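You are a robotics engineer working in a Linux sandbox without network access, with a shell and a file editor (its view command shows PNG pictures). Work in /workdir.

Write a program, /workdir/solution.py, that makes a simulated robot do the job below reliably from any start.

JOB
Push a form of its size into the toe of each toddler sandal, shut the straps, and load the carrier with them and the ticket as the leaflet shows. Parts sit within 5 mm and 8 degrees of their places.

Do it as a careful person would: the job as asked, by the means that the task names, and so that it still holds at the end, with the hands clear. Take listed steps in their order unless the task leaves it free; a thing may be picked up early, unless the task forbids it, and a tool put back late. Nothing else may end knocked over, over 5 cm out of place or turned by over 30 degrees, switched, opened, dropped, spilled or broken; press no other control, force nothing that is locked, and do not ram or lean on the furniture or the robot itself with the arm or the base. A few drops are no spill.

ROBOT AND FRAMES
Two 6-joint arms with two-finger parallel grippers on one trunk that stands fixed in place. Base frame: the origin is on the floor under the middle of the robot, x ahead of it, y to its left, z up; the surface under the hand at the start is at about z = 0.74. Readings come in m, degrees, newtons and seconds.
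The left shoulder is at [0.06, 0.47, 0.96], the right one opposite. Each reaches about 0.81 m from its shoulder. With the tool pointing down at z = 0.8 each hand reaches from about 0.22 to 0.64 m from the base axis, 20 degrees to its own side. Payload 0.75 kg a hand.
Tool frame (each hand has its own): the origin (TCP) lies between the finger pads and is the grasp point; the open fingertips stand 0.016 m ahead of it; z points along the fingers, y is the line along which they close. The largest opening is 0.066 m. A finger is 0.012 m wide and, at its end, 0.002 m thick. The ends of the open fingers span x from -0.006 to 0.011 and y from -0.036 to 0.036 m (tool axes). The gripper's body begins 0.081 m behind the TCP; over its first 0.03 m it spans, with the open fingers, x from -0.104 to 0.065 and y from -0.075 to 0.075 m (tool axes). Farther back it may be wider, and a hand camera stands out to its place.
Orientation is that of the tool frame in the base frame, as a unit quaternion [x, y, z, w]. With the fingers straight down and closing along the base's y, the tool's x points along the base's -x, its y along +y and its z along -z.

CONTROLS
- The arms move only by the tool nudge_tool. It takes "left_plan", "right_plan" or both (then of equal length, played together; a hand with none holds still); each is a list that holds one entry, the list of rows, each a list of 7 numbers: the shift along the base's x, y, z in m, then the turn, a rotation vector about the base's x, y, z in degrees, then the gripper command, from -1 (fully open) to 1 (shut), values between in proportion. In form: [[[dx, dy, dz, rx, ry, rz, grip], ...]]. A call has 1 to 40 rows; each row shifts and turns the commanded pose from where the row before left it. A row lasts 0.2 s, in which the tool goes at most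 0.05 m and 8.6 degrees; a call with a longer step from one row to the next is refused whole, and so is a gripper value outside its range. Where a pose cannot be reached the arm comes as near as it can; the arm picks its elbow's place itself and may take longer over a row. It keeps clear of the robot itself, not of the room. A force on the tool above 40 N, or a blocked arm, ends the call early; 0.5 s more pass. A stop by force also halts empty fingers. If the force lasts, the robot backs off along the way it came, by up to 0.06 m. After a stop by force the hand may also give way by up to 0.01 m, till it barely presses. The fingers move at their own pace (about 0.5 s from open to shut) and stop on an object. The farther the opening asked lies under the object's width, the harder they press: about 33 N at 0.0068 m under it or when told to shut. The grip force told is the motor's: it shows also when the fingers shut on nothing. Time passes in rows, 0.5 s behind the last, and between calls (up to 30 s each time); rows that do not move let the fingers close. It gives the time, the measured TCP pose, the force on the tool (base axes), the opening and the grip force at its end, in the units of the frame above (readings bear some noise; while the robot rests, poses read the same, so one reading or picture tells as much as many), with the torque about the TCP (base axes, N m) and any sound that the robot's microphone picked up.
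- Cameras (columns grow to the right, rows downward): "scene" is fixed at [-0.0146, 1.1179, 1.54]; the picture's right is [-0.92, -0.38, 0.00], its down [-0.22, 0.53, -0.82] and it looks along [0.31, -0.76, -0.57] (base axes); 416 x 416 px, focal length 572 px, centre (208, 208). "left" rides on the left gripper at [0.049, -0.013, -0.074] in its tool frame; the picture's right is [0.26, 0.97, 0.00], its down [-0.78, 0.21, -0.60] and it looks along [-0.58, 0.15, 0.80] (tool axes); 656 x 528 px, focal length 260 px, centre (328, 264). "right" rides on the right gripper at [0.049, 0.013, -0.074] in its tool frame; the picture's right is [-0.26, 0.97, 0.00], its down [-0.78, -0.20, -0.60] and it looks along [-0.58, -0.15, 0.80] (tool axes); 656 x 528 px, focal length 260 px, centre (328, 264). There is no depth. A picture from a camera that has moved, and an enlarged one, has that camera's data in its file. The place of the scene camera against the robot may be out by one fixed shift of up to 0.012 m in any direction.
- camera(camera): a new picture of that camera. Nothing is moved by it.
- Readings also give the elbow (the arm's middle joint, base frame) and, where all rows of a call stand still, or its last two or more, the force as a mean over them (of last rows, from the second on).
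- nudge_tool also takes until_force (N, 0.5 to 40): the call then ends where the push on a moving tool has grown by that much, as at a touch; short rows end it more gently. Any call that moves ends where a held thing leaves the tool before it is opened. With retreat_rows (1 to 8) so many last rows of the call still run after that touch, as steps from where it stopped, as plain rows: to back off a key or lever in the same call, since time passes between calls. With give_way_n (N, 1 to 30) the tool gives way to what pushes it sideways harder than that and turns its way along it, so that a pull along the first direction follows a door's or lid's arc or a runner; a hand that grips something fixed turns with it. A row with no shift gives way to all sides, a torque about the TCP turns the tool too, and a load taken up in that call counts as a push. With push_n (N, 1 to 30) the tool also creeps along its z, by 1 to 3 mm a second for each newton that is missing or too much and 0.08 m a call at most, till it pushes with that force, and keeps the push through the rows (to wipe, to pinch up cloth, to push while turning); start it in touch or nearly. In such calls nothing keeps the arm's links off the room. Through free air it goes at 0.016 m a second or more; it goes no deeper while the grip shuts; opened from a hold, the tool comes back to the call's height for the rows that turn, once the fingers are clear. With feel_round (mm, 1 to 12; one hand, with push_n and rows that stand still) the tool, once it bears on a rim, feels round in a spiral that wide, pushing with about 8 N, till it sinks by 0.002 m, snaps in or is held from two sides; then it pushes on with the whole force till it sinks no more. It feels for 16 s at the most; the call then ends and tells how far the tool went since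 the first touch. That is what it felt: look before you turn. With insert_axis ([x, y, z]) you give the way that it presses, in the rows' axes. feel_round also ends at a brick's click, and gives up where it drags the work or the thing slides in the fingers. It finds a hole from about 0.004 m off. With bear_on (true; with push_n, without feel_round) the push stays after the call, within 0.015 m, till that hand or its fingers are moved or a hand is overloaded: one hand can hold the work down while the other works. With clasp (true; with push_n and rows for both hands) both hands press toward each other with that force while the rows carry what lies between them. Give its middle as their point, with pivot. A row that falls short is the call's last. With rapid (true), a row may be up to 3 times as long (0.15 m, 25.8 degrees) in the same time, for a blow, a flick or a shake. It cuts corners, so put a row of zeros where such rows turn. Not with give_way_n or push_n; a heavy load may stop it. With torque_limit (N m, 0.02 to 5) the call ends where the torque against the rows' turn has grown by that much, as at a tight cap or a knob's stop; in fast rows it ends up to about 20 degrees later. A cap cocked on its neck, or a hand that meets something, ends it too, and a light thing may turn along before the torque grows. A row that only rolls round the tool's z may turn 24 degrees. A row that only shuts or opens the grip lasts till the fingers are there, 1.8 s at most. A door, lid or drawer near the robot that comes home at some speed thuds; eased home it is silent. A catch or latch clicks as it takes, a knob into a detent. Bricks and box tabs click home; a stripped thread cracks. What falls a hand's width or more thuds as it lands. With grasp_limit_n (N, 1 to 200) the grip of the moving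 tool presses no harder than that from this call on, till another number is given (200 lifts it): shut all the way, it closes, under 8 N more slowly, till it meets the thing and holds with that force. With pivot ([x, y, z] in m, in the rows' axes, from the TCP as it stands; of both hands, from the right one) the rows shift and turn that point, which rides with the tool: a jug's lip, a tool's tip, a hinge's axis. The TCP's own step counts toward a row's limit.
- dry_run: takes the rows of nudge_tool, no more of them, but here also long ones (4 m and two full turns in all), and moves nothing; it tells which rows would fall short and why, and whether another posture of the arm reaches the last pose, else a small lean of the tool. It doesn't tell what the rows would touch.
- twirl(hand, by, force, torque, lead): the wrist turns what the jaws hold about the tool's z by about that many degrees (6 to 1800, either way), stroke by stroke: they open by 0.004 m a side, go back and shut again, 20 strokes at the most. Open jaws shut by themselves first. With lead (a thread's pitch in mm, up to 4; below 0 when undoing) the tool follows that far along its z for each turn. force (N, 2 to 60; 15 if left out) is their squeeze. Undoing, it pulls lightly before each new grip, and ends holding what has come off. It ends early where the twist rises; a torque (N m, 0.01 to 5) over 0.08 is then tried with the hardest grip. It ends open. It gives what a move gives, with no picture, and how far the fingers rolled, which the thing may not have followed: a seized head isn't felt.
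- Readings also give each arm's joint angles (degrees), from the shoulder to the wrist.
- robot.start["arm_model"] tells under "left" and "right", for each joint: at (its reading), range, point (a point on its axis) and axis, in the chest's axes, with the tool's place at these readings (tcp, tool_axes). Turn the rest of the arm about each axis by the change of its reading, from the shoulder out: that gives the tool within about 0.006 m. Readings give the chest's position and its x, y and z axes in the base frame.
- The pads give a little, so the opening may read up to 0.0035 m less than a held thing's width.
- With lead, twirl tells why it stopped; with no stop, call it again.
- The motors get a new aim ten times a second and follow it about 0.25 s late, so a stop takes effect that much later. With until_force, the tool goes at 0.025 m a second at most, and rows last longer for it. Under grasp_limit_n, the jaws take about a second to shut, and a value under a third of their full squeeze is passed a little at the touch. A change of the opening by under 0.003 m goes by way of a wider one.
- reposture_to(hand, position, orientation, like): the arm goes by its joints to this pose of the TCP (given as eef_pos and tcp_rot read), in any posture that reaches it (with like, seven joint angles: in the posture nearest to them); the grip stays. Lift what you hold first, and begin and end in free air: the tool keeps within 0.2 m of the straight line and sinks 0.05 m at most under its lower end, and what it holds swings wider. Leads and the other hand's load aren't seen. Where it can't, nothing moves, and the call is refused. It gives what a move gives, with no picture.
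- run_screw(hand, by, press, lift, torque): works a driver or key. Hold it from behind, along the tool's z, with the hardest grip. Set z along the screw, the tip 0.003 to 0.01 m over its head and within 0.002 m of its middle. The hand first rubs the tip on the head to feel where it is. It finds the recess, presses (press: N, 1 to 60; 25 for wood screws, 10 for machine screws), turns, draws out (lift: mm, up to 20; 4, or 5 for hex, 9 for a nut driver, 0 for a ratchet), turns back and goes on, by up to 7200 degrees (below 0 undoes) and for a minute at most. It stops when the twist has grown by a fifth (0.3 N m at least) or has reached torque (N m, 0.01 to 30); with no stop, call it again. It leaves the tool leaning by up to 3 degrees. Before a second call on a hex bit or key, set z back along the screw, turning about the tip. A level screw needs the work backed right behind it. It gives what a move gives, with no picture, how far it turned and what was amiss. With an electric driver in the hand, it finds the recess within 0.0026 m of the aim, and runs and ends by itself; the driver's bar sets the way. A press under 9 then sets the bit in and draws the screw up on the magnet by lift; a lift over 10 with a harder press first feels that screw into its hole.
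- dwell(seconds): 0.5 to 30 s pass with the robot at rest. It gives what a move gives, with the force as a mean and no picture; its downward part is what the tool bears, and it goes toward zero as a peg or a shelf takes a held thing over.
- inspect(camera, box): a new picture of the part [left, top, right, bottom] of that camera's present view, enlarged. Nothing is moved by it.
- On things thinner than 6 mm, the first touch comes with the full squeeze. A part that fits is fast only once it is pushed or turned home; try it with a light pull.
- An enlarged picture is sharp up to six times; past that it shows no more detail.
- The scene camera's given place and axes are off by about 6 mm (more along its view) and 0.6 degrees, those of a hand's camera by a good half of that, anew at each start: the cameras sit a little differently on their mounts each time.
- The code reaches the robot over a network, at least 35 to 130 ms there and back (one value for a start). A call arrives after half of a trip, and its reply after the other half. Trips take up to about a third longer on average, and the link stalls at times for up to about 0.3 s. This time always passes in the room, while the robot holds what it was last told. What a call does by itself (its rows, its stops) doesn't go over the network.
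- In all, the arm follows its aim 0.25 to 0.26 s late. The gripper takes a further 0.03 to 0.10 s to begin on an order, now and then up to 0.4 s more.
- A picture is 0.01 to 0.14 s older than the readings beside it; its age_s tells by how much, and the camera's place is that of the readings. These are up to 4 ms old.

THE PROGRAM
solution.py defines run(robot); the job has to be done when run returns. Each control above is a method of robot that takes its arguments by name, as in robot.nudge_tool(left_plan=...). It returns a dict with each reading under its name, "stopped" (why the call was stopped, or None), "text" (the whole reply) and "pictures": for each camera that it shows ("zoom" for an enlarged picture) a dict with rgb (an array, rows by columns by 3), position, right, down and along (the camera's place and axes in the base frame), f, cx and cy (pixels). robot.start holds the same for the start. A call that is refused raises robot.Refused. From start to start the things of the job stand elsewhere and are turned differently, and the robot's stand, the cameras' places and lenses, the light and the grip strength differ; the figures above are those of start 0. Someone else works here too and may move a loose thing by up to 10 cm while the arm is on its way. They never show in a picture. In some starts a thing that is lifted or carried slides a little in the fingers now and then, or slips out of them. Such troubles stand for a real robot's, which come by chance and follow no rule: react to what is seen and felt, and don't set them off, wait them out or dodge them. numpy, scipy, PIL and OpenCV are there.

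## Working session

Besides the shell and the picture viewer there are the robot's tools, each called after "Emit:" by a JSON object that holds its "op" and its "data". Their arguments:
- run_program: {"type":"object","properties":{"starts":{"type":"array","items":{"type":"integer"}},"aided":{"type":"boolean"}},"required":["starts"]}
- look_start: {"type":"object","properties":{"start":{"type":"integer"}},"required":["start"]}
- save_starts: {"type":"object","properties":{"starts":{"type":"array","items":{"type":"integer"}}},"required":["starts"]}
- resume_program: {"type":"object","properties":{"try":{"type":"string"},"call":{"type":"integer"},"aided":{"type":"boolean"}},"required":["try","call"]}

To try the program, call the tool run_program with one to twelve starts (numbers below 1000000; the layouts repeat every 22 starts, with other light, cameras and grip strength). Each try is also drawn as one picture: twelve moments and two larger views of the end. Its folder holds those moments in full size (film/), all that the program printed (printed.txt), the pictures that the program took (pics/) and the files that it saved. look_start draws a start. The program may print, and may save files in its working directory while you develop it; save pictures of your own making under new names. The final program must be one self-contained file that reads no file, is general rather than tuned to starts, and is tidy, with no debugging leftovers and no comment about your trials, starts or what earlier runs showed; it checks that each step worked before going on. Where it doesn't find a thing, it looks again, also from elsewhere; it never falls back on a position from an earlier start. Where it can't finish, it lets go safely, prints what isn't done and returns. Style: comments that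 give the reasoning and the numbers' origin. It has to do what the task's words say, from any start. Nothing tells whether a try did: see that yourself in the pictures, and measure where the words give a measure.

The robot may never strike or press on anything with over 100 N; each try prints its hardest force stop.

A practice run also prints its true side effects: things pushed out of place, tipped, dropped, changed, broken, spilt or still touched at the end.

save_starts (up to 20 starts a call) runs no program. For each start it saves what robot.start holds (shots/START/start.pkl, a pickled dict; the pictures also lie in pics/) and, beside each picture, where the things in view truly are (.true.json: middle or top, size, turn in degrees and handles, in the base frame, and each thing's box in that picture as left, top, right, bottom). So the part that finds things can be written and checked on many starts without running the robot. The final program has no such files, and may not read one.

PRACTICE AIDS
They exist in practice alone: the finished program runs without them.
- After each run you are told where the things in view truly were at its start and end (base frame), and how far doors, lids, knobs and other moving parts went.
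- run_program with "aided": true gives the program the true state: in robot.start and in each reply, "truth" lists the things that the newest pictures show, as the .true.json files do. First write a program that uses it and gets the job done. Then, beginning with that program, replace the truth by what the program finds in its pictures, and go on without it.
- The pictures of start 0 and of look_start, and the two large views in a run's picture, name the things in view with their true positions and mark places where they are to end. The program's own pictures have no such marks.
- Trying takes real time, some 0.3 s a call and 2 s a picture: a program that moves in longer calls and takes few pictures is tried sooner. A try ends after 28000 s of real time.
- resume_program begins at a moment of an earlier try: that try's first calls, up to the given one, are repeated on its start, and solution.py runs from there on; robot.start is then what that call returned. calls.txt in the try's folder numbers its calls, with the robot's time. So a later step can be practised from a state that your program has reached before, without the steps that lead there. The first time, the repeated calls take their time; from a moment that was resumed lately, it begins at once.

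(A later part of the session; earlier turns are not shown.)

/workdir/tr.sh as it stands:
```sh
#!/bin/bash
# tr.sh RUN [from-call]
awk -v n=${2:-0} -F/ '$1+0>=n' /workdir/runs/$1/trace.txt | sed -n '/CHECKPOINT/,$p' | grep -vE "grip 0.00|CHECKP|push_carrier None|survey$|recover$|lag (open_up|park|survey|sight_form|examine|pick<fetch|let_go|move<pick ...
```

```bash
cd /workdir; cat src/p8_cell.py src/p9_job.py
```

```text
# ---------------------------------------------------------------- looking and getting about

# Heading, lean and side tilt (degrees, for the left hand) of the calibration views: spread so that every joint differs.
CALIBRATION_VIEWS = [(0, 10, -20), (-90, 10, 10), (170, -30, 0), (90, -10, -25), (-30, -15, 0)]
# Places (x, y, lean) for the left hand. The fingers hide much of the lower half of the picture, so it
# takes three lookouts to see one half of the table; the other three are for a second look.
LOOKOUTS = [(0.42, 0.09, 14), (0.32, 0.24, 2), (0.42, 0.38, 14)]
OTHER_LOOKOUTS = [(0.47, 0.22, 25), (0.36, 0.5, 8), (0.28, 0.06, 0)]
PARKED = (0.28, 0.46, 0)
FOUND = 0.85        # a score of identify(); things score above 1, and patches of like colour mostly under 0.75


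def high_pose(arm, x, y, lean):
    return frame((x, y * arm.side, TABLE + 0.35), pointing(0, lean * DEG))


class Cell(Planner):
    """The two arms with their cameras, and what they have seen."""

    def __init__(self, robot):
        super().__init__([Arm(robot, "left"), Arm(robot, "right")])
        self.robot, self.active = robot, None
        self.held, self.hold = None, None       # what the active hand holds, and the tool's pose in that thing's frame

    def look(self, arm, target=None, radius=None):
        """A picture of the hand's whole view, or of `radius` round the target."""
        if target is None:
            return View(arm, self.robot.camera(camera=arm.name)["pictures"][arm.name], True)
        wide = self.robot.start["pictures"][arm.name]
        size = np.array(wide["rgb"].shape[1::-1])
        local = apply(inv(arm.camera_pose(arm.joints)), target)
        half = size / 2 * np.clip(1.15 * radius / local[2] * wide["f"] / (size[1] / 2), 1 / 6, 1)
        centre = np.clip(local[:2] / local[2] * wide["f"] + (wide["cx"], wide["cy"]), half, size - half)
        corners = [int(value) for value in np.r_[centre - half, centre + half]]
        return View(arm, self.robot.inspect(camera=arm.name, box=corners)["pictures"]["zoom"], False)

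    def travel(self, arm, goal):
        """Bring the hand to the goal. One arm works at a time; the other waits at its own side."""
        if self.active not in (None, arm):
            self.park()
        self.active = arm
        solid, height = hand(arm.opening), CLEAR_HEIGHT
        if self.held:       # carried low, it falls least far if it slips
            solid, height = solid.joined(self.held.solid, inv(self.hold)), 0.035
        arm.follow(self.route(arm, solid, goal, self.obstacles(self.held), height))

    def park(self):
        if self.active:
            self.travel(self.active, high_pose(self.active, *PARKED))
            self.active = None

    def open_up(self, arm):
        """Lift the empty hand clear of everything and open it fully, which frees the camera's view."""
        if arm is self.active and hand(FULL_OPENING).lowest(arm.goal) < TABLE + CLEAR_HEIGHT:
            arm.move(*self.overhead(arm, hand(FULL_OPENING), arm.goal, CLEAR_HEIGHT))
        if arm.grip > -1:
            arm.set_opening(FULL_OPENING, grasp_limit_n=200)

    def look_round(self, arm, target, directions, radius=None):
        """Pictures of the target, taken as nearly along the directions as the arm can."""
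        self.open_up(arm)
        poses, sights = (np.concatenate(found) for found in zip(*(self.viewpoints(arm, target, far) for far in (0.24, 0.29, 0.36))))
        if not len(poses):
            raise Failed(f"the {arm.name} hand finds no place to look from")
        costs, views = 4 * np.linalg.norm(poses[:, :3, 3] - target, axis=1), []
        for direction in directions:
            way = np.abs(arm.solve(poses) - arm.wanted).max(axis=1)
            best = np.argmin(costs + np.arccos(np.clip(sights @ unit(direction), -1, 1)) + 0.15 * way)
            self.travel(arm, poses[best])
            views.append(self.look(arm, *((target, radius) if radius else ())))
            costs += np.maximum(30 * DEG - np.arccos(np.clip(sights @ sights[best], -1, 1)), 0) * 2       # the next from elsewhere
        return views

    def in_front(self, thing):
        """The parts of the things that may hide this one."""
        return [part for other in self.things if other not in (thing, self.carrier) and gap(other.pose, thing.pose)[0] < thing.radius + 0.15
                for part in other.placed]

    # -- calibration

    def first_sighting(self, arm):
        for place in [LOOKOUTS[0], (0.42, 0.02, 22), (0.36, 0.02, 5), (0.45, 0.2, 20)]:
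            arm.swing(high_pose(arm, *place))
            view = self.look(arm)
            carrier = rough_carrier_pose(view)
            if carrier is None:
                continue
            if self.carrier.pose is not None and abs(wrap(yaw_of(carrier) - yaw_of(self.carrier.pose))) > np.pi / 2:
                carrier = carrier @ HALF_TURN
            fit = fit_plate(view, carrier, (25, 12, 6, 3, 2))
            if fit:
                return view, carrier, fit
        raise Failed("the carrier is not to be seen")

    def calibrate(self):
        """The hands lie degrees off their readings. The carrier's outline, seen from all round, tells by how much."""
        sightings, places, views = [], [], []
        for arm in self.arms:
            arm.errors[:] = 0
            arm.set_opening(FULL_OPENING)
            arm.swing(high_pose(arm, *PARKED))
        for arm in self.arms:
            view, carrier, fit = self.first_sighting(arm)
            places = places or [carrier]
            sightings.append((arm, view.joints, 0, *fit))
            misfit, used = adjust(self.arms, sightings, places), 0
            for heading, lean, side in CALIBRATION_VIEWS:
                self.carrier.pose = places[0]
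                self.leaflet_foot = self.carrier.beads[:, 0].max() + 0.015
                wish = frame(R=pointing(heading * arm.side * DEG, lean * DEG, side * arm.side * DEG))
                options = [(gap(T, wish)[1] + 2 * aside, T) for aside in (0, 0.06, 0.12) for T in self.viewpoints(
                    arm, places[0][:3, 3] + (0, aside * arm.side, 0), 0.3, (heading + np.arange(-40, 41, 20)) * arm.side)[0]]
                if not options:
                    continue
                arm.swing(min(options, key=lambda option: option[0])[1])
                close = self.look(arm)
                fit = fit_plate(close, places[0], (30, 15, 8, 4, 2))
                if fit:
                    views.append(close)
                    sightings.append((arm, close.joints, 0, *fit))
                    misfit, used = adjust(self.arms, sightings, places), used + 1
            arm.swing(high_pose(arm, *PARKED))
            if used < 4 or misfit.max() > 4:
                raise Failed("the views of the carrier do not agree")
        # The plate's outline is the same either way round; the white ticket holder tells which it is.
        rim = self.carrier.own_beads[self.carrier.own_beads[:, 2] > PLATE_TOP + MM, :3]
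        for view in views:
            view.pose = view.arm.camera_pose(view.joints)
        self.carrier.pose = max(places[0], places[0] @ HALF_TURN,
                                key=lambda T: is_table(self.carrier.at(T).colours_in(views, rim)).mean())

    # -- finding things

    def track_carrier(self, views):
        """Follow the carrier, and its load with it, to where the views show it."""
        carrier = self.carrier
        for slack in 0, 0.12:
            if slack:
                guesses = [carrier.at(carrier.pose @ frame(R=rot(2, turn * DEG))) for turn in range(-40, 41, 4)]
                self.move_carrier(search(views, guesses, slack)[0][1].pose)
            pose, share, length = fit_outline(views, carrier, (14, 8, 4, 2), hiding=self.in_front(carrier))
            if share > 0.6 and length > 0.25:
                return self.move_carrier(pose)
        raise Failed("the carrier is not where it was")

    def support(self, place):
        """The height of what a thing stands on at this place (x, y)."""
        return TABLE + 0.01 * bool(np.all(np.abs(apply(inv(self.carrier.pose), (*place, TABLE))[:2]) < PLATE_HALF))

    def find(self, wanted, views):
        """Give each of the wanted things, which are alike in colour, its place; None where there is none for it."""
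        kinds, places, spots = list({thing.name: thing for thing in wanted}.values()), [], []
        loaded = [apply(thing.pose, thing.parts[0]) for thing in self.load if isinstance(thing, Sandal)]
        for view in views:
            for place in blobs(view, kinds[0]):
                if all(np.linalg.norm(place - other) > 0.03 for other in places) and not any(within(sole, place, 0) for sole in loaded):
                    places.append(place)
        found = [identify(views, kinds, flat(*place, 0, self.support(place) + kinds[0].rest)) for place in places]
        for options in sorted(filter(None, found), key=lambda options: -options[0][0]):
            if all(gap(options[0][1].pose, other[0][1].pose)[0] > 0.04 for other in spots):
                spots.append(options)
        best = [[max((option for option in options if option[1].name == thing.name), key=lambda option: option[0], default=(0, thing))
                 for options in spots] for thing in wanted]
        # The spare forms lie beyond the leaflet's foot.
        scores = np.array([[score and score - 5 * max(seen.pose[0, 3] - self.leaflet_foot - 0.08 * (seen.name == "ticket"), 0)
                            for score, seen in row] for row in best])
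        for thing in wanted:
            thing.pose = None
        for row, column in zip(*linear_sum_assignment(scores, maximize=True)):
            if scores[row, column] > FOUND:
                wanted[row].pose = best[row][column][1].pose

    def survey(self):
        """Look over the whole table and find all that is not on the carrier yet."""
        groups = [[thing for thing in group if thing not in self.load]
                  for group in (self.sandals[:2], self.sandals[2:], self.forms, [self.ticket])]
        views = []
        for lookouts in LOOKOUTS, OTHER_LOOKOUTS:
            for arm in sorted(self.arms, key=lambda arm: arm is not self.active):
                self.open_up(arm)
                for place in lookouts:
                    self.travel(arm, high_pose(arm, *place))
                    views.append(self.look(arm))
            self.track_carrier(views)
            for group in filter(None, groups):
                self.find(group, views)
            groups = [group for group in groups if any(thing.pose is None for thing in group)]
            if not groups:
                break
        if self.ticket.pose is not None and self.ticket not in self.load:
            self.stand.pose = raised(self.ticket.pose, -Ticket.rest)
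        if self.floor is None:
            self.floor = np.vstack([thing.beads for thing in self.things if thing not in (self.stand, self.ticket)])


# ---------------------------------------------------------------- the job

SEEN = 0.75         # a score of refine() for a thing that is about where it is expected
IN_POCKET = np.r_[0.01, 0.01, 2 * MM, 0.04, 0.02, 0.1]          # how a sandal may lie, perhaps on the pocket's rim


def from_behind(pose, turn, slope):
    """The direction of a look from behind a thing, turned and sloping down by these angles (degrees)."""
    return pose[:3, :3] @ rot(2, turn * DEG) @ rot(1, slope * DEG)[:, 0]


class Job(Cell):
    """The steps of the leaflet. Each raises Failed if it finds that it has not worked."""

    def __init__(self, robot):
        super().__init__(robot)
        self.source = None      # where the held thing was taken from

    # -- taking and putting down

    def sight(self, thing, views, freedom=ON_TABLE):
        """Refine a thing's pose from close views; it may have been moved by a centimetre or two."""
        turned = [thing.at(thing.pose @ frame(R=rot(2, turn * DEG))) for turn in range(-15, 16, 5)]
        score, seen = max((refine(views, guess, freedom, hiding=self.in_front(thing))
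                           for guess in (thing, search(views, turned, 0.02)[0][1])), key=lambda entry: entry[0])
        if score < SEEN:
            raise Failed(f"the {thing.name} is not where it was")
        thing.pose = seen.pose

    def check_grip(self, arm):
        low, high = self.held.held_opening
        if not low < arm.opening < high:
            raise Failed(f"the {self.held.name} is not between the fingers")

    def pick(self, arm, thing, hold):
        self.open_up(arm)
        self.travel(arm, approach(thing.pose @ hold)[-1])
        self.sight(thing, [self.look(arm)])
        way = approach(thing.pose @ hold)
        arm.set_opening(thing.approach_opening, grasp_limit_n=thing.grip_force)
        try:
            arm.move(way[2], way[1], step=0.012, tolerance=0.0018)
            arm.move(way[0], step=0.005, tolerance=0.0013)
            arm.set_opening(0)
            self.held, self.hold, self.source = thing, inv(thing.pose) @ arm.pose, thing.pose
            self.check_grip(arm)
            arm.move(way[1], raised(way[0], 0.03), step=0.007)
            self.check_grip(arm)
        except Failed:
            self.let_go(arm, thing.approach_opening, way[1:])
            raise

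    def let_go(self, arm, opening, way):
        self.held = None
        arm.set_opening(opening, grasp_limit_n=200)
        arm.move(*way, step=0.008)

    def put_down(self, arm, pose, look=True):
        thing = self.held
        self.travel(arm, raised(pose @ self.hold, 0.03))
        if look:
            self.sight_held(arm)
        way = approach(pose @ self.hold)
        arm.move(way[1], step=0.008, tolerance=0.001)
        arm.move(raised(way[0], -0.0015), step=0.004, free=False)
        thing.pose = pose
        self.let_go(arm, thing.approach_opening, way[1:])

    def fetch(self, thing, goals):
        """Take up the thing by a hold that suits its use, by way of a stop if need be. Returns the arm."""
        for _ in range(3):
            cost, arm, hold, stop = self.transfer(thing, goals)
            if cost == np.inf:
                break
            self.pick(arm, thing, hold)
            if stop is None:
                return arm
            self.put_down(arm, stop)
        raise Failed(f"no hand can bring the {thing.name} to its place")

    def sight_held(self, arm):
        """See how the held thing lies between the fingers. Returns the view."""
        self.check_grip(arm)
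        view = self.look(arm)
        self.held.pose = view.tool @ inv(self.hold)
        pose, share, _ = fit_outline([view], self.held, (9, 6, 4, 2), self.held.play, view.tool)
        if share < 0.25:
            raise Failed(f"the {self.held.name} has turned in the fingers")
        self.held.pose, self.hold = pose, inv(pose) @ view.tool
        return view

    # -- the carrier

    def nearest_arm(self, pose):
        return min(self.arms, key=lambda arm: np.linalg.norm(arm.shoulder - pose[:3, 3]) - 0.12 * (arm is self.active))

    def check_carrier(self, arm):
        self.track_carrier(self.look_round(arm, self.carrier.pose[:3, 3], [(0.3, 0, -1)]))

    def push_carrier(self, shift):
        if shift is None:
            return
        _, arm, way = self.carrier_stroke(shift)
        if arm is None:
            raise Failed("no hand can push the carrier")
        self.open_up(arm)
        self.travel(arm, way[0])
        arm.move(*way[1:-1], step=0.012, tolerance=0.0015)
        along, push = unit(way[-1][:3, 3] - way[-2][:3, 3]), self.carrier.pose[:3, :3] @ shift
        touch = first_touch(hand(FULL_OPENING), way[-1], along, self.carrier.beads)
        end = shifted(touch, push + 0.005 * unit(push))        # the soft arm trails by this much under the push
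        try:
            arm.move(touch, end, step=0.005, free=False)
        finally:
            self.move_carrier(shifted(self.carrier.pose, push))
            arm.move(shifted(arm.pose, -0.012 * along), step=0.008)
        self.check_carrier(arm)

    # -- sandals

    def examine(self, sandal):
        """Look at a sandal on the carrier from two sides, and find whether it sits in its pocket. Returns the views."""
        views = self.look_round(self.nearest_arm(sandal.pose), apply(sandal.pose, sandal.middle),
                                [from_behind(sandal.pose, turn, 58) for turn in (-50, 50)])
        self.track_carrier(views)
        self.sight(sandal, views, IN_POCKET)
        return views

    def is_seated(self, sandal):
        """A pocket has 3 mm of play and is 5 mm deep, so a sandal that is level and low and near enough is in it."""
        off = inv(self.carrier.place_of(sandal)) @ sandal.pose
        ends = box((-70, 70), (-25, 25), [0]) * sandal.scale * MM
        errors = apply(off, ends) - ends
        return np.abs(errors[:, :2]).max() < 4.5 * MM and errors[:, 2].max() < 3 * MM

    def seat(self, sandal):
        if sandal.pose is None:
            raise Failed(f"the {sandal.name} is not to be seen")
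        if self.seating_cost(sandal) > 3:
            self.push_carrier(self.best_shift(lambda: self.seating_cost(sandal) + min(self.stuffing_cost(sandal), 15), 6))
        for _ in range(4):
            arm = self.fetch(sandal, self.accesses(sandal, self.carrier.place_of(sandal)))
            self.put_down(arm, self.carrier.place_of(sandal))
            self.examine(sandal)
            if self.is_seated(sandal):
                sandal.pose = flat(*sandal.pose[:2, 3], yaw_of(sandal.pose), self.carrier.place_of(sandal)[2, 3])
                self.load.append(sandal)
                return
        raise Failed(f"the {sandal.name} does not go into its pocket")

    # -- forms

    def insert_form(self, sandal):
        self.push_carrier(self.best_shift(lambda: self.stuffing_cost(sandal), 6.5))
        forms = [form for form in self.forms if form.size == sandal.size and form not in self.load and form.pose is not None]
        if not forms:
            raise Failed(f"no form {sandal.size} is to be seen")
        goals = self.insertions(forms[0], sandal)
        form = min(forms, key=lambda form: self.transfer(form, goals)[0])
        arm = self.fetch(form, goals)
        self.sight_held(arm)
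        for again in True, False:
            _, way = self.insertion(arm, form, sandal, self.hold, 30)
            if way is None:
                raise Failed(f"the {form.name} lies badly in the fingers")
            if again:
                self.travel(arm, raised(way[-1], 0.02))
                self.sight(sandal, [self.sight_held(arm)], np.r_[1.5 * MM, 1.5 * MM, 1e-5, 1e-5, 1e-5, 0.01])
        arm.move(way[-1], step=0.008, tolerance=0.0008)
        try:
            arm.move(*way[-2:5:-1], step=0.004, tolerance=0.0012)
            arm.move(*way[5::-1], step=0.004, free=False)
            self.check_grip(arm)
        except Failed:
            arm.move(*way[len(way) // 2:], step=0.006)
            raise
        self.let_go(arm, arm.opening + 0.007, way[1::2] + way[-1:])
        released = inv(sandal.pose) @ way[0] @ inv(self.hold)
        form.pose, sandal.form = sandal.pose @ frame((released[0, 3], 0, FOOTBED * sandal.scale * MM)), form
        self.load.append(form)

    def sight_form(self, sandal):
        """Find where the form lies in the sandal, and return how far it is from home."""
        views = self.look_round(self.nearest_arm(sandal.pose), apply(sandal.pose, sandal.middle),
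                                [from_behind(sandal.pose, turn, 72) for turn in (-50, 50)], 0.1)
        self.sight(sandal, views, np.r_[0.01, 0.01, 1e-5, 1e-5, 1e-5, 0.05])
        hiding = sandal.placed[1:]
        guesses = [sandal.form.at(sandal.pose @ frame(mm(x, 0, FOOTBED) * sandal.scale, rot(2, turn * DEG)))
                   for x in range(-20, 41, 10) for turn in range(-20, 21, 10)]
        score, form = max((refine(views, guess, hiding=hiding) for _, guess in search(views, guesses, 0.006, hiding)[:5]),
                          key=lambda entry: entry[0])
        if score < SEEN:
            raise Failed(f"the {form.name} is not to be seen in the {sandal.name}")
        sandal.form.pose = form.pose
        return FORM_HOME * sandal.scale * MM - (inv(sandal.pose) @ form.pose)[0, 3]

    def push_form(self, sandal):
        form, extra = sandal.form, 0.0055
        for _ in range(4):
            if self.sight_form(sandal) < 2.5 * MM:
                return
            _, arm, way = self.form_stroke(sandal, form)
            if arm is None:
                raise Failed(f"no hand can push the {form.name}")
            home, ahead = sandal.pose @ frame(mm(FORM_HOME, 0, FOOTBED) * sandal.scale), sandal.pose[:3, 0]
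            end = shifted(first_touch(hand(PUSH_OPENING), way[-1], ahead, form.at(home).beads), extra * ahead)
            self.open_up(arm)
            arm.set_opening(PUSH_OPENING)
            self.travel(arm, way[0])
            arm.move(*way[1:4], step=0.006, tolerance=0.0018)
            arm.move(end, step=0.004, free=False)
            arm.move(shifted(end, -0.012 * ahead), raised(shifted(end, -0.014 * ahead), 0.03), step=0.008)
            extra += 0.002
        raise Failed(f"the {form.name} does not go home in the {sandal.name}")

    # -- straps

    def shut_strap(self, sandal):
        _, arm, way = self.strap_stroke(sandal)
        if arm is None:
            raise Failed(f"no hand can reach the strap of the {sandal.name}")
        self.open_up(arm)
        arm.set_opening(0)
        self.travel(arm, way[0])
        arm.move(way[1], step=0.008, tolerance=0.0015)
        shut = sandal.at(sandal.pose)
        shut.strap = 0
        touch = first_touch(hand(0), way[-1], (0, 0, -1), shut.beads[len(sandal.body_beads):])
        clicks = arm.clicks
        try:
            arm.move(*way[2:], touch, step=0.006, free=False)
            for press in 0.002, 0.004, 0.006, 0.008:
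                if arm.clicks == clicks:
                    arm.move(raised(touch, -press), step=0.002, free=False)
        finally:
            arm.move(raised(touch, 0.03), step=0.008)
        if arm.clicks == clicks:
            raise Failed(f"the strap of the {sandal.name} has not caught")
        sandal.strap = 0

    # -- the ticket

    def load_ticket(self):
        ticket = self.ticket
        if ticket.pose is None:
            raise Failed("the ticket is not to be seen")
        arm = self.nearest_arm(ticket.pose)
        views = self.look_round(arm, apply(ticket.pose, ticket.middle), [from_behind(np.eye(4), turn, 50) for turn in (-30, 50)], 0.08)
        self.sight(self.stand, views)
        ticket.pose = raised(self.stand.pose, Ticket.rest)
        self.sight(ticket, views, np.r_[1 * MM, 1 * MM, 1 * MM, 0.02, 0.06, 0.03])
        self.push_carrier(self.best_shift(lambda: self.ticket_plan()[0], 4))
        cost, arm, hold, slot = self.ticket_plan()
        if cost == np.inf:
            raise Failed("no hand can bring the ticket to its holder")
        self.pick(arm, ticket, hold)
        self.sight_held(arm)
        over = Carrier.holder_top - slot[2, 3]
        self.travel(arm, raised(self.carrier.pose @ slot @ self.hold, over + 0.012))
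        self.track_carrier([self.sight_held(arm)])
        T = self.carrier.pose @ slot @ self.hold
        arm.move(raised(T, over + 0.004), step=0.005, tolerance=0.0005)
        arm.move(raised(T, 0.001), step=0.003, free=False)
        self.let_go(arm, FULL_OPENING, approach(T)[-1:])
        ticket.pose = self.carrier.pose @ slot
        self.load.append(ticket)

    # -- the whole

    def recover(self):
        """After a step has failed: put back what the hand holds, and look where everything is now."""
        arm = self.active
        if self.held:
            try:
                self.check_grip(arm)
                self.put_down(arm, self.source, look=False)
            except Failed:
                self.held = None
        self.survey()

    def persist(self, step, *things, tries=4):
        for _ in range(tries):
            try:
                return step(*things)
            except Failed as failure:
                print(f"{failure}; looking again")
                self.recover()
        raise Failed("giving up")

    def steps(self):
        return [(step, sandal) for sandal in self.sandals
                for step in (self.seat, self.insert_form, self.push_form, self.shut_strap)] + [(self.load_ticket,)]
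```

```bash
cd /workdir; cat dev/devlib.py dev/e12.py dev/sh.py dev/off.py dev/ed.py; ls runs | tail -5
```

```text
import pickle,os,time,traceback,sys
np.set_printoptions(precision=4,suppress=True,linewidth=160)
LOG=[]; LAGS=[]; OUT=[]; ROBOT=[None]
def ps(T): return 'None' if T is None else '(%.1f %.1f %.1f | y%.1f p%.1f r%.1f)'%(*(T[:3,3]*1e3),*Rotation.from_matrix(T[:3,:3]).as_euler('ZYX',degrees=True))
def pos(x,y,z): return np.array([x,y,z])*MM
def note(*a):
    if ROBOT[0]: OUT.append('%4d/%3d '%(ROBOT[0].n,len(LOG)-1)+' '.join(map(str,a)))
def callers(k,n=2,skip=('traced','<listcomp>','<genexpr>','look','look_round','vinit')):
    f=sys._getframe(k); out=[]
    while f and len(out)<n:
        if f.f_code.co_name not in skip: out.append(f.f_code.co_name)
        f=f.f_back
    return '<'.join(out)
_vinit=View.__init__
def vinit(self,arm,picture,wide):
    _vinit(self,arm,picture,wide)
    if getattr(arm.robot,'counting',0):
        pic=dict(picture); pic['rgb']=cv2.imencode('.png',picture['rgb'])[1]
        self.log=dict(tag=callers(2),n=arm.robot.n,arm=arm.name,pic=pic,joints=self.joints,opening=arm.opening,pose=self.pose,errors=arm.errors.copy(),mount=arm.mount,shoulder=arm.shoulder,truth=arm.robot.truth,wide=wide,white=np.median(arm.whites,axis=0)); LOG.append(self.log)
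View.__init__=vinit
_fit=fit_outline
def fit_outline(views,thing,reaches,freedom=ON_TABLE,about=None,hiding=()):
    pose=thing.pose; r=_fit(views,thing,reaches,freedom,about,hiding); c=callers(2)
    if ROBOT[0] and not c.startswith('identify') and 'refine' not in callers(2,1,()):
        note('   fit',c,thing.name,'d',ps(inv(pose)@r[0]),'share %.2f len %.2f'%r[1:])
        for v in views: v.log.setdefault('ov',[]).extend(apply(r[0],p) for p in thing.parts); v.log.setdefault('fits',[]).append((thing.name,pose,r,hiding,freedom,about,len(LOG)-1,c))
    return r
_refine=refine; _last=[]
def refine(views,thing,freedom=ON_TABLE,about=None,hiding=()):
    r=_refine(views,thing,freedom,about,hiding); _last.append((r[0],r[1].pose,hiding)); return r
_sight=Job.sight
def sight(self,thing,views,freedom=ON_TABLE):
    p0=thing.pose; _last.clear()
    try: return _sight(self,thing,views,freedom)
    finally:
        if ROBOT[0] and _last:
            sc,p,hiding=max(_last,key=lambda e:e[0]); c=callers(2,1); note('   sight',c,thing.name,'d',ps(inv(p0)@p),'score',*['%.2f'%e[0] for e in _last])
            for v in views: v.log.setdefault('ov',[]).extend(apply(p,q) for q in thing.parts); v.log.setdefault('fits',[]).append((thing.name,p0,(p,sc,0),hiding,freedom,None,len(LOG)-1,c))
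Job.sight=sight
def save(**kw):
    pickle.dump(dict(log=LOG,lags=LAGS,**kw),open('log.pkl','wb')); open('trace.txt','w').write('\n'.join(OUT)+'\n')
class Counting:
    counting=1
    def __init__(s,robot,n=0): s.__dict__.update(r=robot,n=n,start=robot.start,Refused=robot.Refused,truth=None); ROBOT[0]=s
    def __getattr__(s,k):
        if k.startswith('__'): raise AttributeError(k)
        f=getattr(s.r,k)
        def g(*a,**kw):
            s.n+=1; r=f(*a,**kw)
            if r.get('pictures'): s.truth=r.get('truth')
            for l in r['text'].split('\n'):
                if 'heard' in l: note('   SOUND',l[:80])
            if r.get('stopped'): note('   STOP',r['stopped'])
            return r
        return g
def brief(x):
    if isinstance(x,(Thing,Arm)): return x.name
    if isinstance(x,np.ndarray): return ps(x) if x.shape==(4,4) else str((x*1e3).round()) if x.size<4 else '..'
    if isinstance(x,(float,np.floating)): return '%.4f'%x
    if isinstance(x,(list,tuple)): return '[%s]'%','.join(map(brief,x)) if len(x)<5 else '..'
    return str(x)[:20]
def trace(cls,name,result=False):
    f=getattr(cls,name)
    def traced(self,*a,**kw):
        if not result: note(name,*map(brief,a))
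        r=f(self,*a,**kw)
        if result: note(' ',name,brief(a[0]) if a else '','->',brief(r))
        return r
    traced.__name__=name; setattr(cls,name,traced)
for _n in 'survey seat insert_form push_form shut_strap load_ticket pick put_down push_carrier recover'.split(): trace(Job,_n)
_sf=Job.sight_form
def sight_form(self,s):
    try: return _sf(self,s)
    finally:
        if len(_last)>2:
            sc,p,hiding=max(_last[2:],key=lambda e:e[0]); T=[t for t in self.robot.truth or [] if 'toe form' in t['name'] and np.linalg.norm(np.subtract(t['centre'],s.pose[:3,3]))<.08]
            S=[t for t in self.robot.truth or [] if t['name'].endswith('toddler sandal') and np.linalg.norm(np.subtract(t['centre'],s.pose[:3,3]))<.05]
            tr=''
            if T and S: d=rot(2,-(S[0]['yaw']+90)*DEG)@np.subtract(T[0]['centre'],S[0]['centre'])*1e3; tr='true (%.1f %.1f %.1f) y%d tilt %d'%(d[0]-7*s.scale,d[1],d[2],T[0]['yaw']-S[0]['yaw'],T[0]['tilt'])
            note('   form',ps(inv(s.pose)@p),'score',*['%.2f'%e[0] for e in _last[2:]],tr)
            for l in LOG[-2:]: l.setdefault('ov',[]).extend(apply(p,q) for q in s.form.parts); l.setdefault('fits',[]).append((s.form.name,p,(p,sc,0),hiding,ON_TABLE,None,len(LOG)-1,'form'))
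Job.sight_form=sight_form
for _n in 'is_seated'.split(): trace(Job,_n,True)
_follow=Arm.follow
def follow(self,path,free=True,band=1.0):
    trim=0.; q0=self.joints.copy(); _follow(self,path,free,band); d=difference(self.pose,self.goal)
    LAGS.append(dict(n=self.robot.n,arm=self.name,tag=callers(3,2),q0=q0,path=np.array(path),q=self.joints.copy(),slack=self.slack.copy(),free=free,trim=trim,d=d,stick=self.stick.copy(),op=self.opening,grip=self.grip,lead=self.lead(self.wanted)+trim,command=self.command))
    if np.linalg.norm(d[:3])>.003 or not(free or np.any(trim)): note('   lag',callers(3,2),(d[:3]*1e3).round(1),(d[3:]/DEG).round(1),'op',self.opening)
Arm.follow=follow
_chk=Job.check_grip
def check_grip(self,arm): note('   grip',arm.opening); _chk(self,arm)
Job.check_grip=check_grip
_seated=Job.is_seated
def is_seated(self,s): note('   off',ps(inv(self.carrier.place_of(s))@s.pose)); return _seated(self,s)
Job.is_seated=is_seated
class _P(pickle.Pickler):
    def persistent_id(s,o):
        if isinstance(o,Counting): return 'robot'
        if (isinstance(o,type) or callable(o)) and globals().get(getattr(o,'__name__',None)) is o and getattr(o,'__module__',0)==Arm.__module__: return 'c:'+o.__name__
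def checkpoint(robot,state,tag=''):
    for a in state[0].arms: a.reply={k:v for k,v in a.reply.items() if k!='pictures'}
    with open(f'ck{robot.n}.pkl','wb') as f: _P(f).dump((robot.start,state))
    note('CHECKPOINT',robot.n,tag)
def restore(robot,run,n):
    class U(pickle.Unpickler):
        def persistent_load(s,k): return robot if k=='robot' else globals()[k[2:]]
    robot.n=n; robot.start,state=U(open(f'/workdir/runs/{run}/ck{n}.pkl','rb')).load(); return state
RESUME=None
def run(robot):
    robot=Counting(robot); t=time.process_time(); j=None
    try:
        if RESUME: j,k0=restore(robot,*RESUME)
        else:
            j,k0=Job(robot),0
            j.calibrate(); j.survey()
            for th in j.things: note(th.name,ps(th.pose))
        for k,step in list(enumerate(j.steps()))[k0:]:
            checkpoint(robot,(j,k),step[0].__name__)
            j.persist(*step,tries=2)
        j.open_up(j.active); j.park()
    except Exception as e: print('FAILED',repr(e)); note(traceback.format_exc())
    finally: print('calls',robot.n,'pics',len(LOG),'cpu %.0f'%(time.process_time()-t)); save(errors=[a.errors for a in j.arms],carrier=j.carrier.pose)
from vw import *
import glob
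def lastrun(): return sorted(glob.glob('/workdir/runs/[0-9]*'))[-1].split('/')[-1]
def load(run):
    D=pickle.load(open(f'/workdir/runs/{run}/log.pkl','rb'))
    for l in D['log']:
        if l['pic']['rgb'].ndim<3: l['pic']['rgb']=cv2.imdecode(l['pic']['rgb'],1)
    return D
def draw(l,g=1,i=''):
    im=(255*(l['pic']['rgb'][...,::-1]/255)**g).astype(np.uint8)
    for P in l.get('ov',[]): cv2.polylines(im,[(cv2.convexHull(projl(l,P).astype(np.float32)).clip(-3000,3000)*16-8).astype(np.int32)],True,(0,255,0),1,cv2.LINE_AA,4)
    cv2.putText(im,'%s %s %s'%(i,l['arm'][0],l['tag']),(5,22),0,.7,(0,255,255),2); return im
if __name__=='__main__':
    run=lastrun() if sys.argv[1]=='-' else sys.argv[1]
    L=load(run)['log']; A=sys.argv[4:]
    def ok(i,l):
        for a in A:
            if a[0].isdigit():
                lo,_,hi=a.partition('-')
                if int(lo)<=i<=int(hi or lo): return True
            elif l['tag'].startswith(a): return True
        return not A
    S=[draw(l,.8,i) for i,l in enumerate(L) if ok(i,l)]
    mont(S,'/workdir/tmp/m.png',int(sys.argv[2]),float(sys.argv[3])); print(run,len(S),'of',len(L))
from sh import *
from pl1 import world,mkarm,layout
def views_of(run,idx=None):
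    D=pickle.load(open(f'/workdir/runs/{run}/log.pkl','rb')); st=int(run.split('start')[1]); A={n:mkarm(n,st) for n in('left','right')}; V={}
    for i,l in enumerate(D['log']):
        if idx is not None and i not in idx: continue
        l['pic']['rgb']=cv2.imdecode(l['pic']['rgb'],1)
        a=A[l['arm']]; a.mount=l['mount']; a.shoulder=l['shoulder']; a.errors=l['errors']; a.whites=[l['white']]; a.reply={l['arm']+'_opening':l['opening']}
        v=View(a,l['pic'],False); v.log=l; V[i]=v
    return D,V
def thing_of(name,parts0):
    for t in [Sandal(24,1),Sandal(24,-1),Sandal(21,1),Sandal(21,-1),Form(24),Form(21),Ticket(),Stand(),Carrier()]:
        if t.parts[0].shape==parts0.shape and np.allclose(t.parts[0],parts0,atol=1e-5): return t
def named(n): return [t for t in [Sandal(24,1),Sandal(24,-1),Sandal(21,1),Sandal(21,-1),Form(24),Form(21),Ticket(),Stand(),Carrier()] if t.name==n][0]
def fit_thing(v,k=-1):
    F=v.log['fits']; name,p0,r=F[k][:3]
    if not name.startswith('is_'): return named(name).at(p0)
    start=sum({'is_pink':5,'is_yellow':5,'is_plate':2}.get(f[0],1) for f in F[:k])
    return thing_of(name,apply(inv(r[0]),v.log['ov'][start])).at(p0)
def edges_img(v,th,pose,reach=3,hiding=(),size=520,crop=True):
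    R=[]; pixel=np.linalg.norm(v.pose[:3,3]-pose[:3,3])/v.focal
    for parts,colours in th.outlines:
        pts,px,nm=outline(v,[apply(pose,p) for p in parts],max(2*MM/pixel,2)); seen=lookup(v.fingers|covered(v,hiding,grow=int(v.focal/100)),px)==0; px,nm=px[seen],nm[seen]
        if len(px): R.append((px,nm,*find_edges(v,px,nm,max(reach*MM/pixel,1.5),*colours)))
    allp=np.vstack([r[0] for r in R]) if R else np.array([[0,0],v.size]); lo,hi=allp.min(0)-15,allp.max(0)+15; k=size/(hi-lo).max(); M=np.array([[k,0,-k*lo[0]+k/2-.5],[0,k,-k*lo[1]+k/2-.5]])
    im=cv2.warpAffine((255*(v.log['pic']['rgb'][...,::-1]/255)**.8).astype(np.uint8),M,(size,size),flags=cv2.INTER_CUBIC)
    for r in R:
      for p,n,o,f in zip(*r):
        q=((p-lo)*k).astype(int).tolist(); cv2.circle(im,q,2 if f else 1,(0,200,0) if f and abs(o)*pixel<2.5*np.hypot(.4*MM,.4*pixel) else (0,0,255) if f else (255,128,0),-1)
        if f: cv2.line(im,q,((p+o*n-lo)*k).astype(int).tolist(),(0,255,255),1)
    return im
def true_of(v,word): return [t for t in v.log['truth'] or [] if word in t['name']]
if __name__=='__main__':
    run=lastrun() if sys.argv[1]=='-' else sys.argv[1]; idx=[int(a.split(':')[0]) for a in sys.argv[2:]]; D,V=views_of(run,idx); S=[]
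    for a,i in zip(sys.argv[2:],idx):
        v=V[i]; k=int(a.split(':')[1]) if ':' in a else -1; f=v.log['fits'][k]; th=fit_thing(v,k); r=f[2]
        if os.environ.get('REFIT'): r=fit_outline([v],th,(9,6,4,2),*((th.play,v.tool) if v.log['tag'].startswith('sight_held') else (ON_TABLE,None)),f[3])
        S.append(edges_img(v,th,r[0],hiding=f[3])); print(i,th.name,ps(f[1]),ps(r[0]),'%.2f %.2f'%r[1:])
    mont(S,'/workdir/tmp/m.png',3,1)
def sub(f,a,b,n=1):
    f='/workdir/'+f; s=open(f).read(); assert s.count(a)>=1,(f,a); open(f,'w').write(s.replace(a,b) if n==0 else s.replace(a,b,n))
def span(f,a,b,new):
    f='/workdir/'+f; s=open(f).read(); i=s.index(a); j=s.index(b,i+1) if b else len(s); open(f,'w').write(s[:i]+new+s[j:])
027_start10
027_start8
028_start10
028_start8
x11
```

```bash
cd /workdir; ls runs/028_start8 runs/028_start8/film; ./tr.sh 028_start8 | head -80; cat start0/pics/000_scene.json; ls tmp | head -100
```

```text
runs/028_start8:
calls.txt
ck116.pkl
ck51.pkl
ck95.pkl
film
film.png
log.pkl
pics
printed.txt
solution.py
trace.txt

runs/028_start8/film:
00_0s.png
01_27s.png
02_60s.png
03_87s.png
04_114s.png
05_155s.png
06_194s.png
07_242s.png
08_288s.png
09_354s.png
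10_442s.png
11_516s.png
 51/ 17 seat sandal 24 L
 51/ 17 pick right sandal 24 L (-45.1 31.1 45.1 y-165.0 p10.0 r-180.0)
 53/ 18 sight pick sandal 24 L d (-0.8 0.6 0 y0.8.0) score 1.26 1.26
 60/ 18 put_down right (490.8 -75.4 752.0 y-30.0 p0.0 r0.0)
 63/ 19 fit sight_held<put_down sandal 24 L d (0.9 1.5 0.1 y0.9 p0.3 r0.4) share 0.76 len 0.42
 65/ 19 lag move<put_down [1.3 1.2 4.3] [ 0. -0.3 -0.2] op 0.0035
 69/ 19 lag put_down<fetch [-0.2 0.8 3.4] [0. 0.1 0.2] op 0.0035
 71/ 19 pick left sandal 24 L (-46.3 30.7 45.1 y-165.0 p20.0 r-180.0)
 76/ 20 sight pick sandal 24 L d (0.1 1.2 0 y1.6.0) score 1.23 1.23
 81/ 20 put_down left (511.8 182.7 747.0 y1.5 p0.0 r0.0)
 83/ 21 fit sight_held<put_down sandal 24 L d (0.8 -0.6 1.9 y-0.9 p-1.0 r0.5) share 0.60 len 0.40
 86/ 21 lag put_down<seat [-0.6 0.6 3.3] [-0.3 -0.4 0.3] op 0.0036
 95/ 23 sight examine sandal 24 L d (0.2 0.9 1.6 y0.7 p-0.3 r1.2) score 1.52 1.52
 95/ 23 off (-1.3 1.0 1.6 y1.0 p-0.3 r1.2)
 95/ 23 is_seated sandal 24 L -> True
 95/ 23 insert_form sandal 24 L
 95/ 23 pick left form 24 (-0.4 0 19.5 y180.0 p15.0 r180.0)
 98/ 24 sight pick form 24 d (0.1 0.2 0 y-0.1 p0.0 r0.0) score 1.23 1.23
 104/ 24 grip 0.0491
 105/ 24 grip 0.0491
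 105/ 24 grip 0.0491
 106/ 25 fit sight_held<insert_form form 24 d (-0.4 -0.3 0.1 y-1.1.5) share 0.90 len 0.29
 107/ 25 grip 0.0491
 108/ 26 fit sight_held<insert_form form 24 d (-0.2 0.1 0 y0.3 p0.3 r0.1) share 0.82 len 0.29
 108/ 26 sight insert_form sandal 24 L d (-0.8 0.1 0 y0.5) score 1.11 1.11
 114/ 26 lag insert_form<persist [-1.5 0.2 -0.4] [-0.1 -0.1 -0. ] op 0.049
 114/ 26 grip 0.049
 116/ 26 push_form sandal 24 L
 122/ 28 sight sight_form sandal 24 L d (0.2 0.3 0 y-0.2.0) score 1.53 1.53
 122/ 28 form (-9.0 -2.4 12.5 y-3.9.0) score 1.41 1.42 1.42 1.41 1.41 true (-9.1 -1.9 1.0) y-5 tilt 0
 126/ 28 lag push_form<persist [-2.4 -1.9 0.5] [-0.1 -0. 0. ] op 0.0141
 133/ 30 sight sight_form sandal 24 L d (0.4 -0.2 0 y-0.2.0) score 1.49 1.49
 133/ 30 form (41.1 -2.7 12.5 y-3.3 p0.0 r0.0) score 0.42 0.44 0.43 0.40 0.42 true (40.0 -0.6 1.0) y-1 tilt 0
 148/ 36 push_form sandal 24 L
 153/ 38 sight sight_form sandal 24 L d (0.8 -0.2 0 y-0.2.0) score 1.50 1.50
 153/ 38 form (41.2 -2.3 12.5 y-2.5 p0.0 r0.0) score 0.59 0.57 0.45 0.44 0.55 true (40.0 -0.6 1.0) y-1 tilt 0
 167/ 44 Traceback (most recent call last):
 File "solution.py", line 2104, in run
 j.persist(*step,tries=2)
 ~~~~~~~~~^^^^^^^^^^^^^^^
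 File "solution.py", line 1979, in persist
 raise Failed("giving up")
<run_path>.Failed: giving up

{"position": [-0.0146, 1.1179, 1.54], "right": [-0.9239, -0.3826, 0.0], "down": [-0.2189, 0.5286, -0.8202], "along": [0.3138, -0.7578, -0.5721], "f": 571.5, "cx": 208.0, "cy": 208.0, "age_s": 0.031}L8.pkl
a.txt
b.txt
cal8.pkl
m.png
m1.png
src_v1
```

View /workdir/start0/pics/000_scene.png

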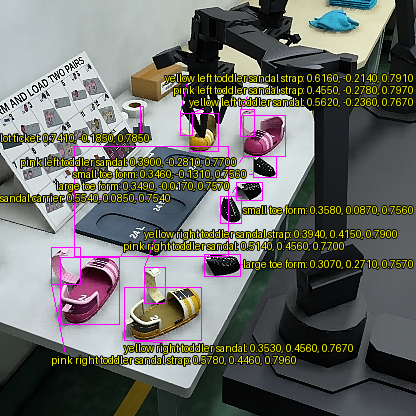

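```bash
cd /workdir; ./tr.sh 028_start10 | tail -32; export OMP_NUM_THREADS=1; cd dev; python3 sh.py 028_start8 2 0.9 27-30
```

```text
 111/ 29 sight examine sandal 24 L d (0.1 0 1.7 y0.4 p0.1 r0.5) score 1.40 1.40
 111/ 29 off (-0.2 -0.2 1.7 y0.5 p0.1 r0.5)
 111/ 29 is_seated sandal 24 L -> True
 111/ 29 insert_form sandal 24 L
 111/ 29 pick left form 24 (-2.0 0 19.8 y180.0 p20.0 r180.0)
 114/ 30 sight pick form 24 d (0.1 -0.8 0 y-0.2.0) score 1.18 1.15
 118/ 30 grip 0.0502
 119/ 30 grip 0.0502
 119/ 30 grip 0.0502
 120/ 31 fit sight_held<insert_form form 24 d (-0.5 -0.3 0.4 y-1.2 p0.3 r0.2) share 0.81 len 0.28
 121/ 31 grip 0.0502
 122/ 32 fit sight_held<insert_form form 24 d (0.4 0.2 -0.2 y0.2 p-0.2 r0.7) share 0.70 len 0.29
 122/ 32 sight insert_form sandal 24 L d (-0.6 0.2 0 y0.2 p0.0 r0) score 1.14 1.14
 127/ 32 lag insert_form<persist [0.5 0. 0.6] [-0.3 -0.1 0.2] op 0.0502
 127/ 32 grip 0.0502
 129/ 32 push_form sandal 24 L
 135/ 34 sight sight_form sandal 24 L d (0.9 -0.1 0 y-0.6) score 1.42 1.42
 135/ 34 form (-9.9 -3.9 12.5 y-5.9.0) score 1.36 1.36 1.36 1.36 1.36 true (-10.0 -5.0 1.0) y-6 tilt 0
 139/ 34 lag push_form<persist [-0.6 -0.2 0.7] [0. 0.4 0.1] op 0.0141
 146/ 36 sight sight_form sandal 24 L d (2.3 -0.1 0 y-0.3) score 1.38 1.38
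 146/ 36 form (41.0 -6.1 12.5 y-16.2 p0.0 r0.0) score 0.51 0.51 0.54 0.52 0.54 true (40.0 -5.0 1.0) y-14 tilt 0
 177/ 48 push_form sandal 24 L
 182/ 50 sight sight_form sandal 24 L d (-0.9 -0.1 0 y0.1.0) score 1.48 1.48
 182/ 50 form (41.0 -5.8 12.5 y-15.4 p0.0 r0.0) score 0.62 0.55 0.40 0.54 0.54 true (40.0 -5.0 1.0) y-14 tilt 0
 196/ 56 Traceback (most recent call last):
 File "solution.py", line 2104, in run
 j.persist(*step,tries=2)
 ~~~~~~~~~^^^^^^^^^^^^^^^
 File "solution.py", line 1979, in persist
 raise Failed("giving up")
<run_path>.Failed: giving up

028_start8 4 of 45
```

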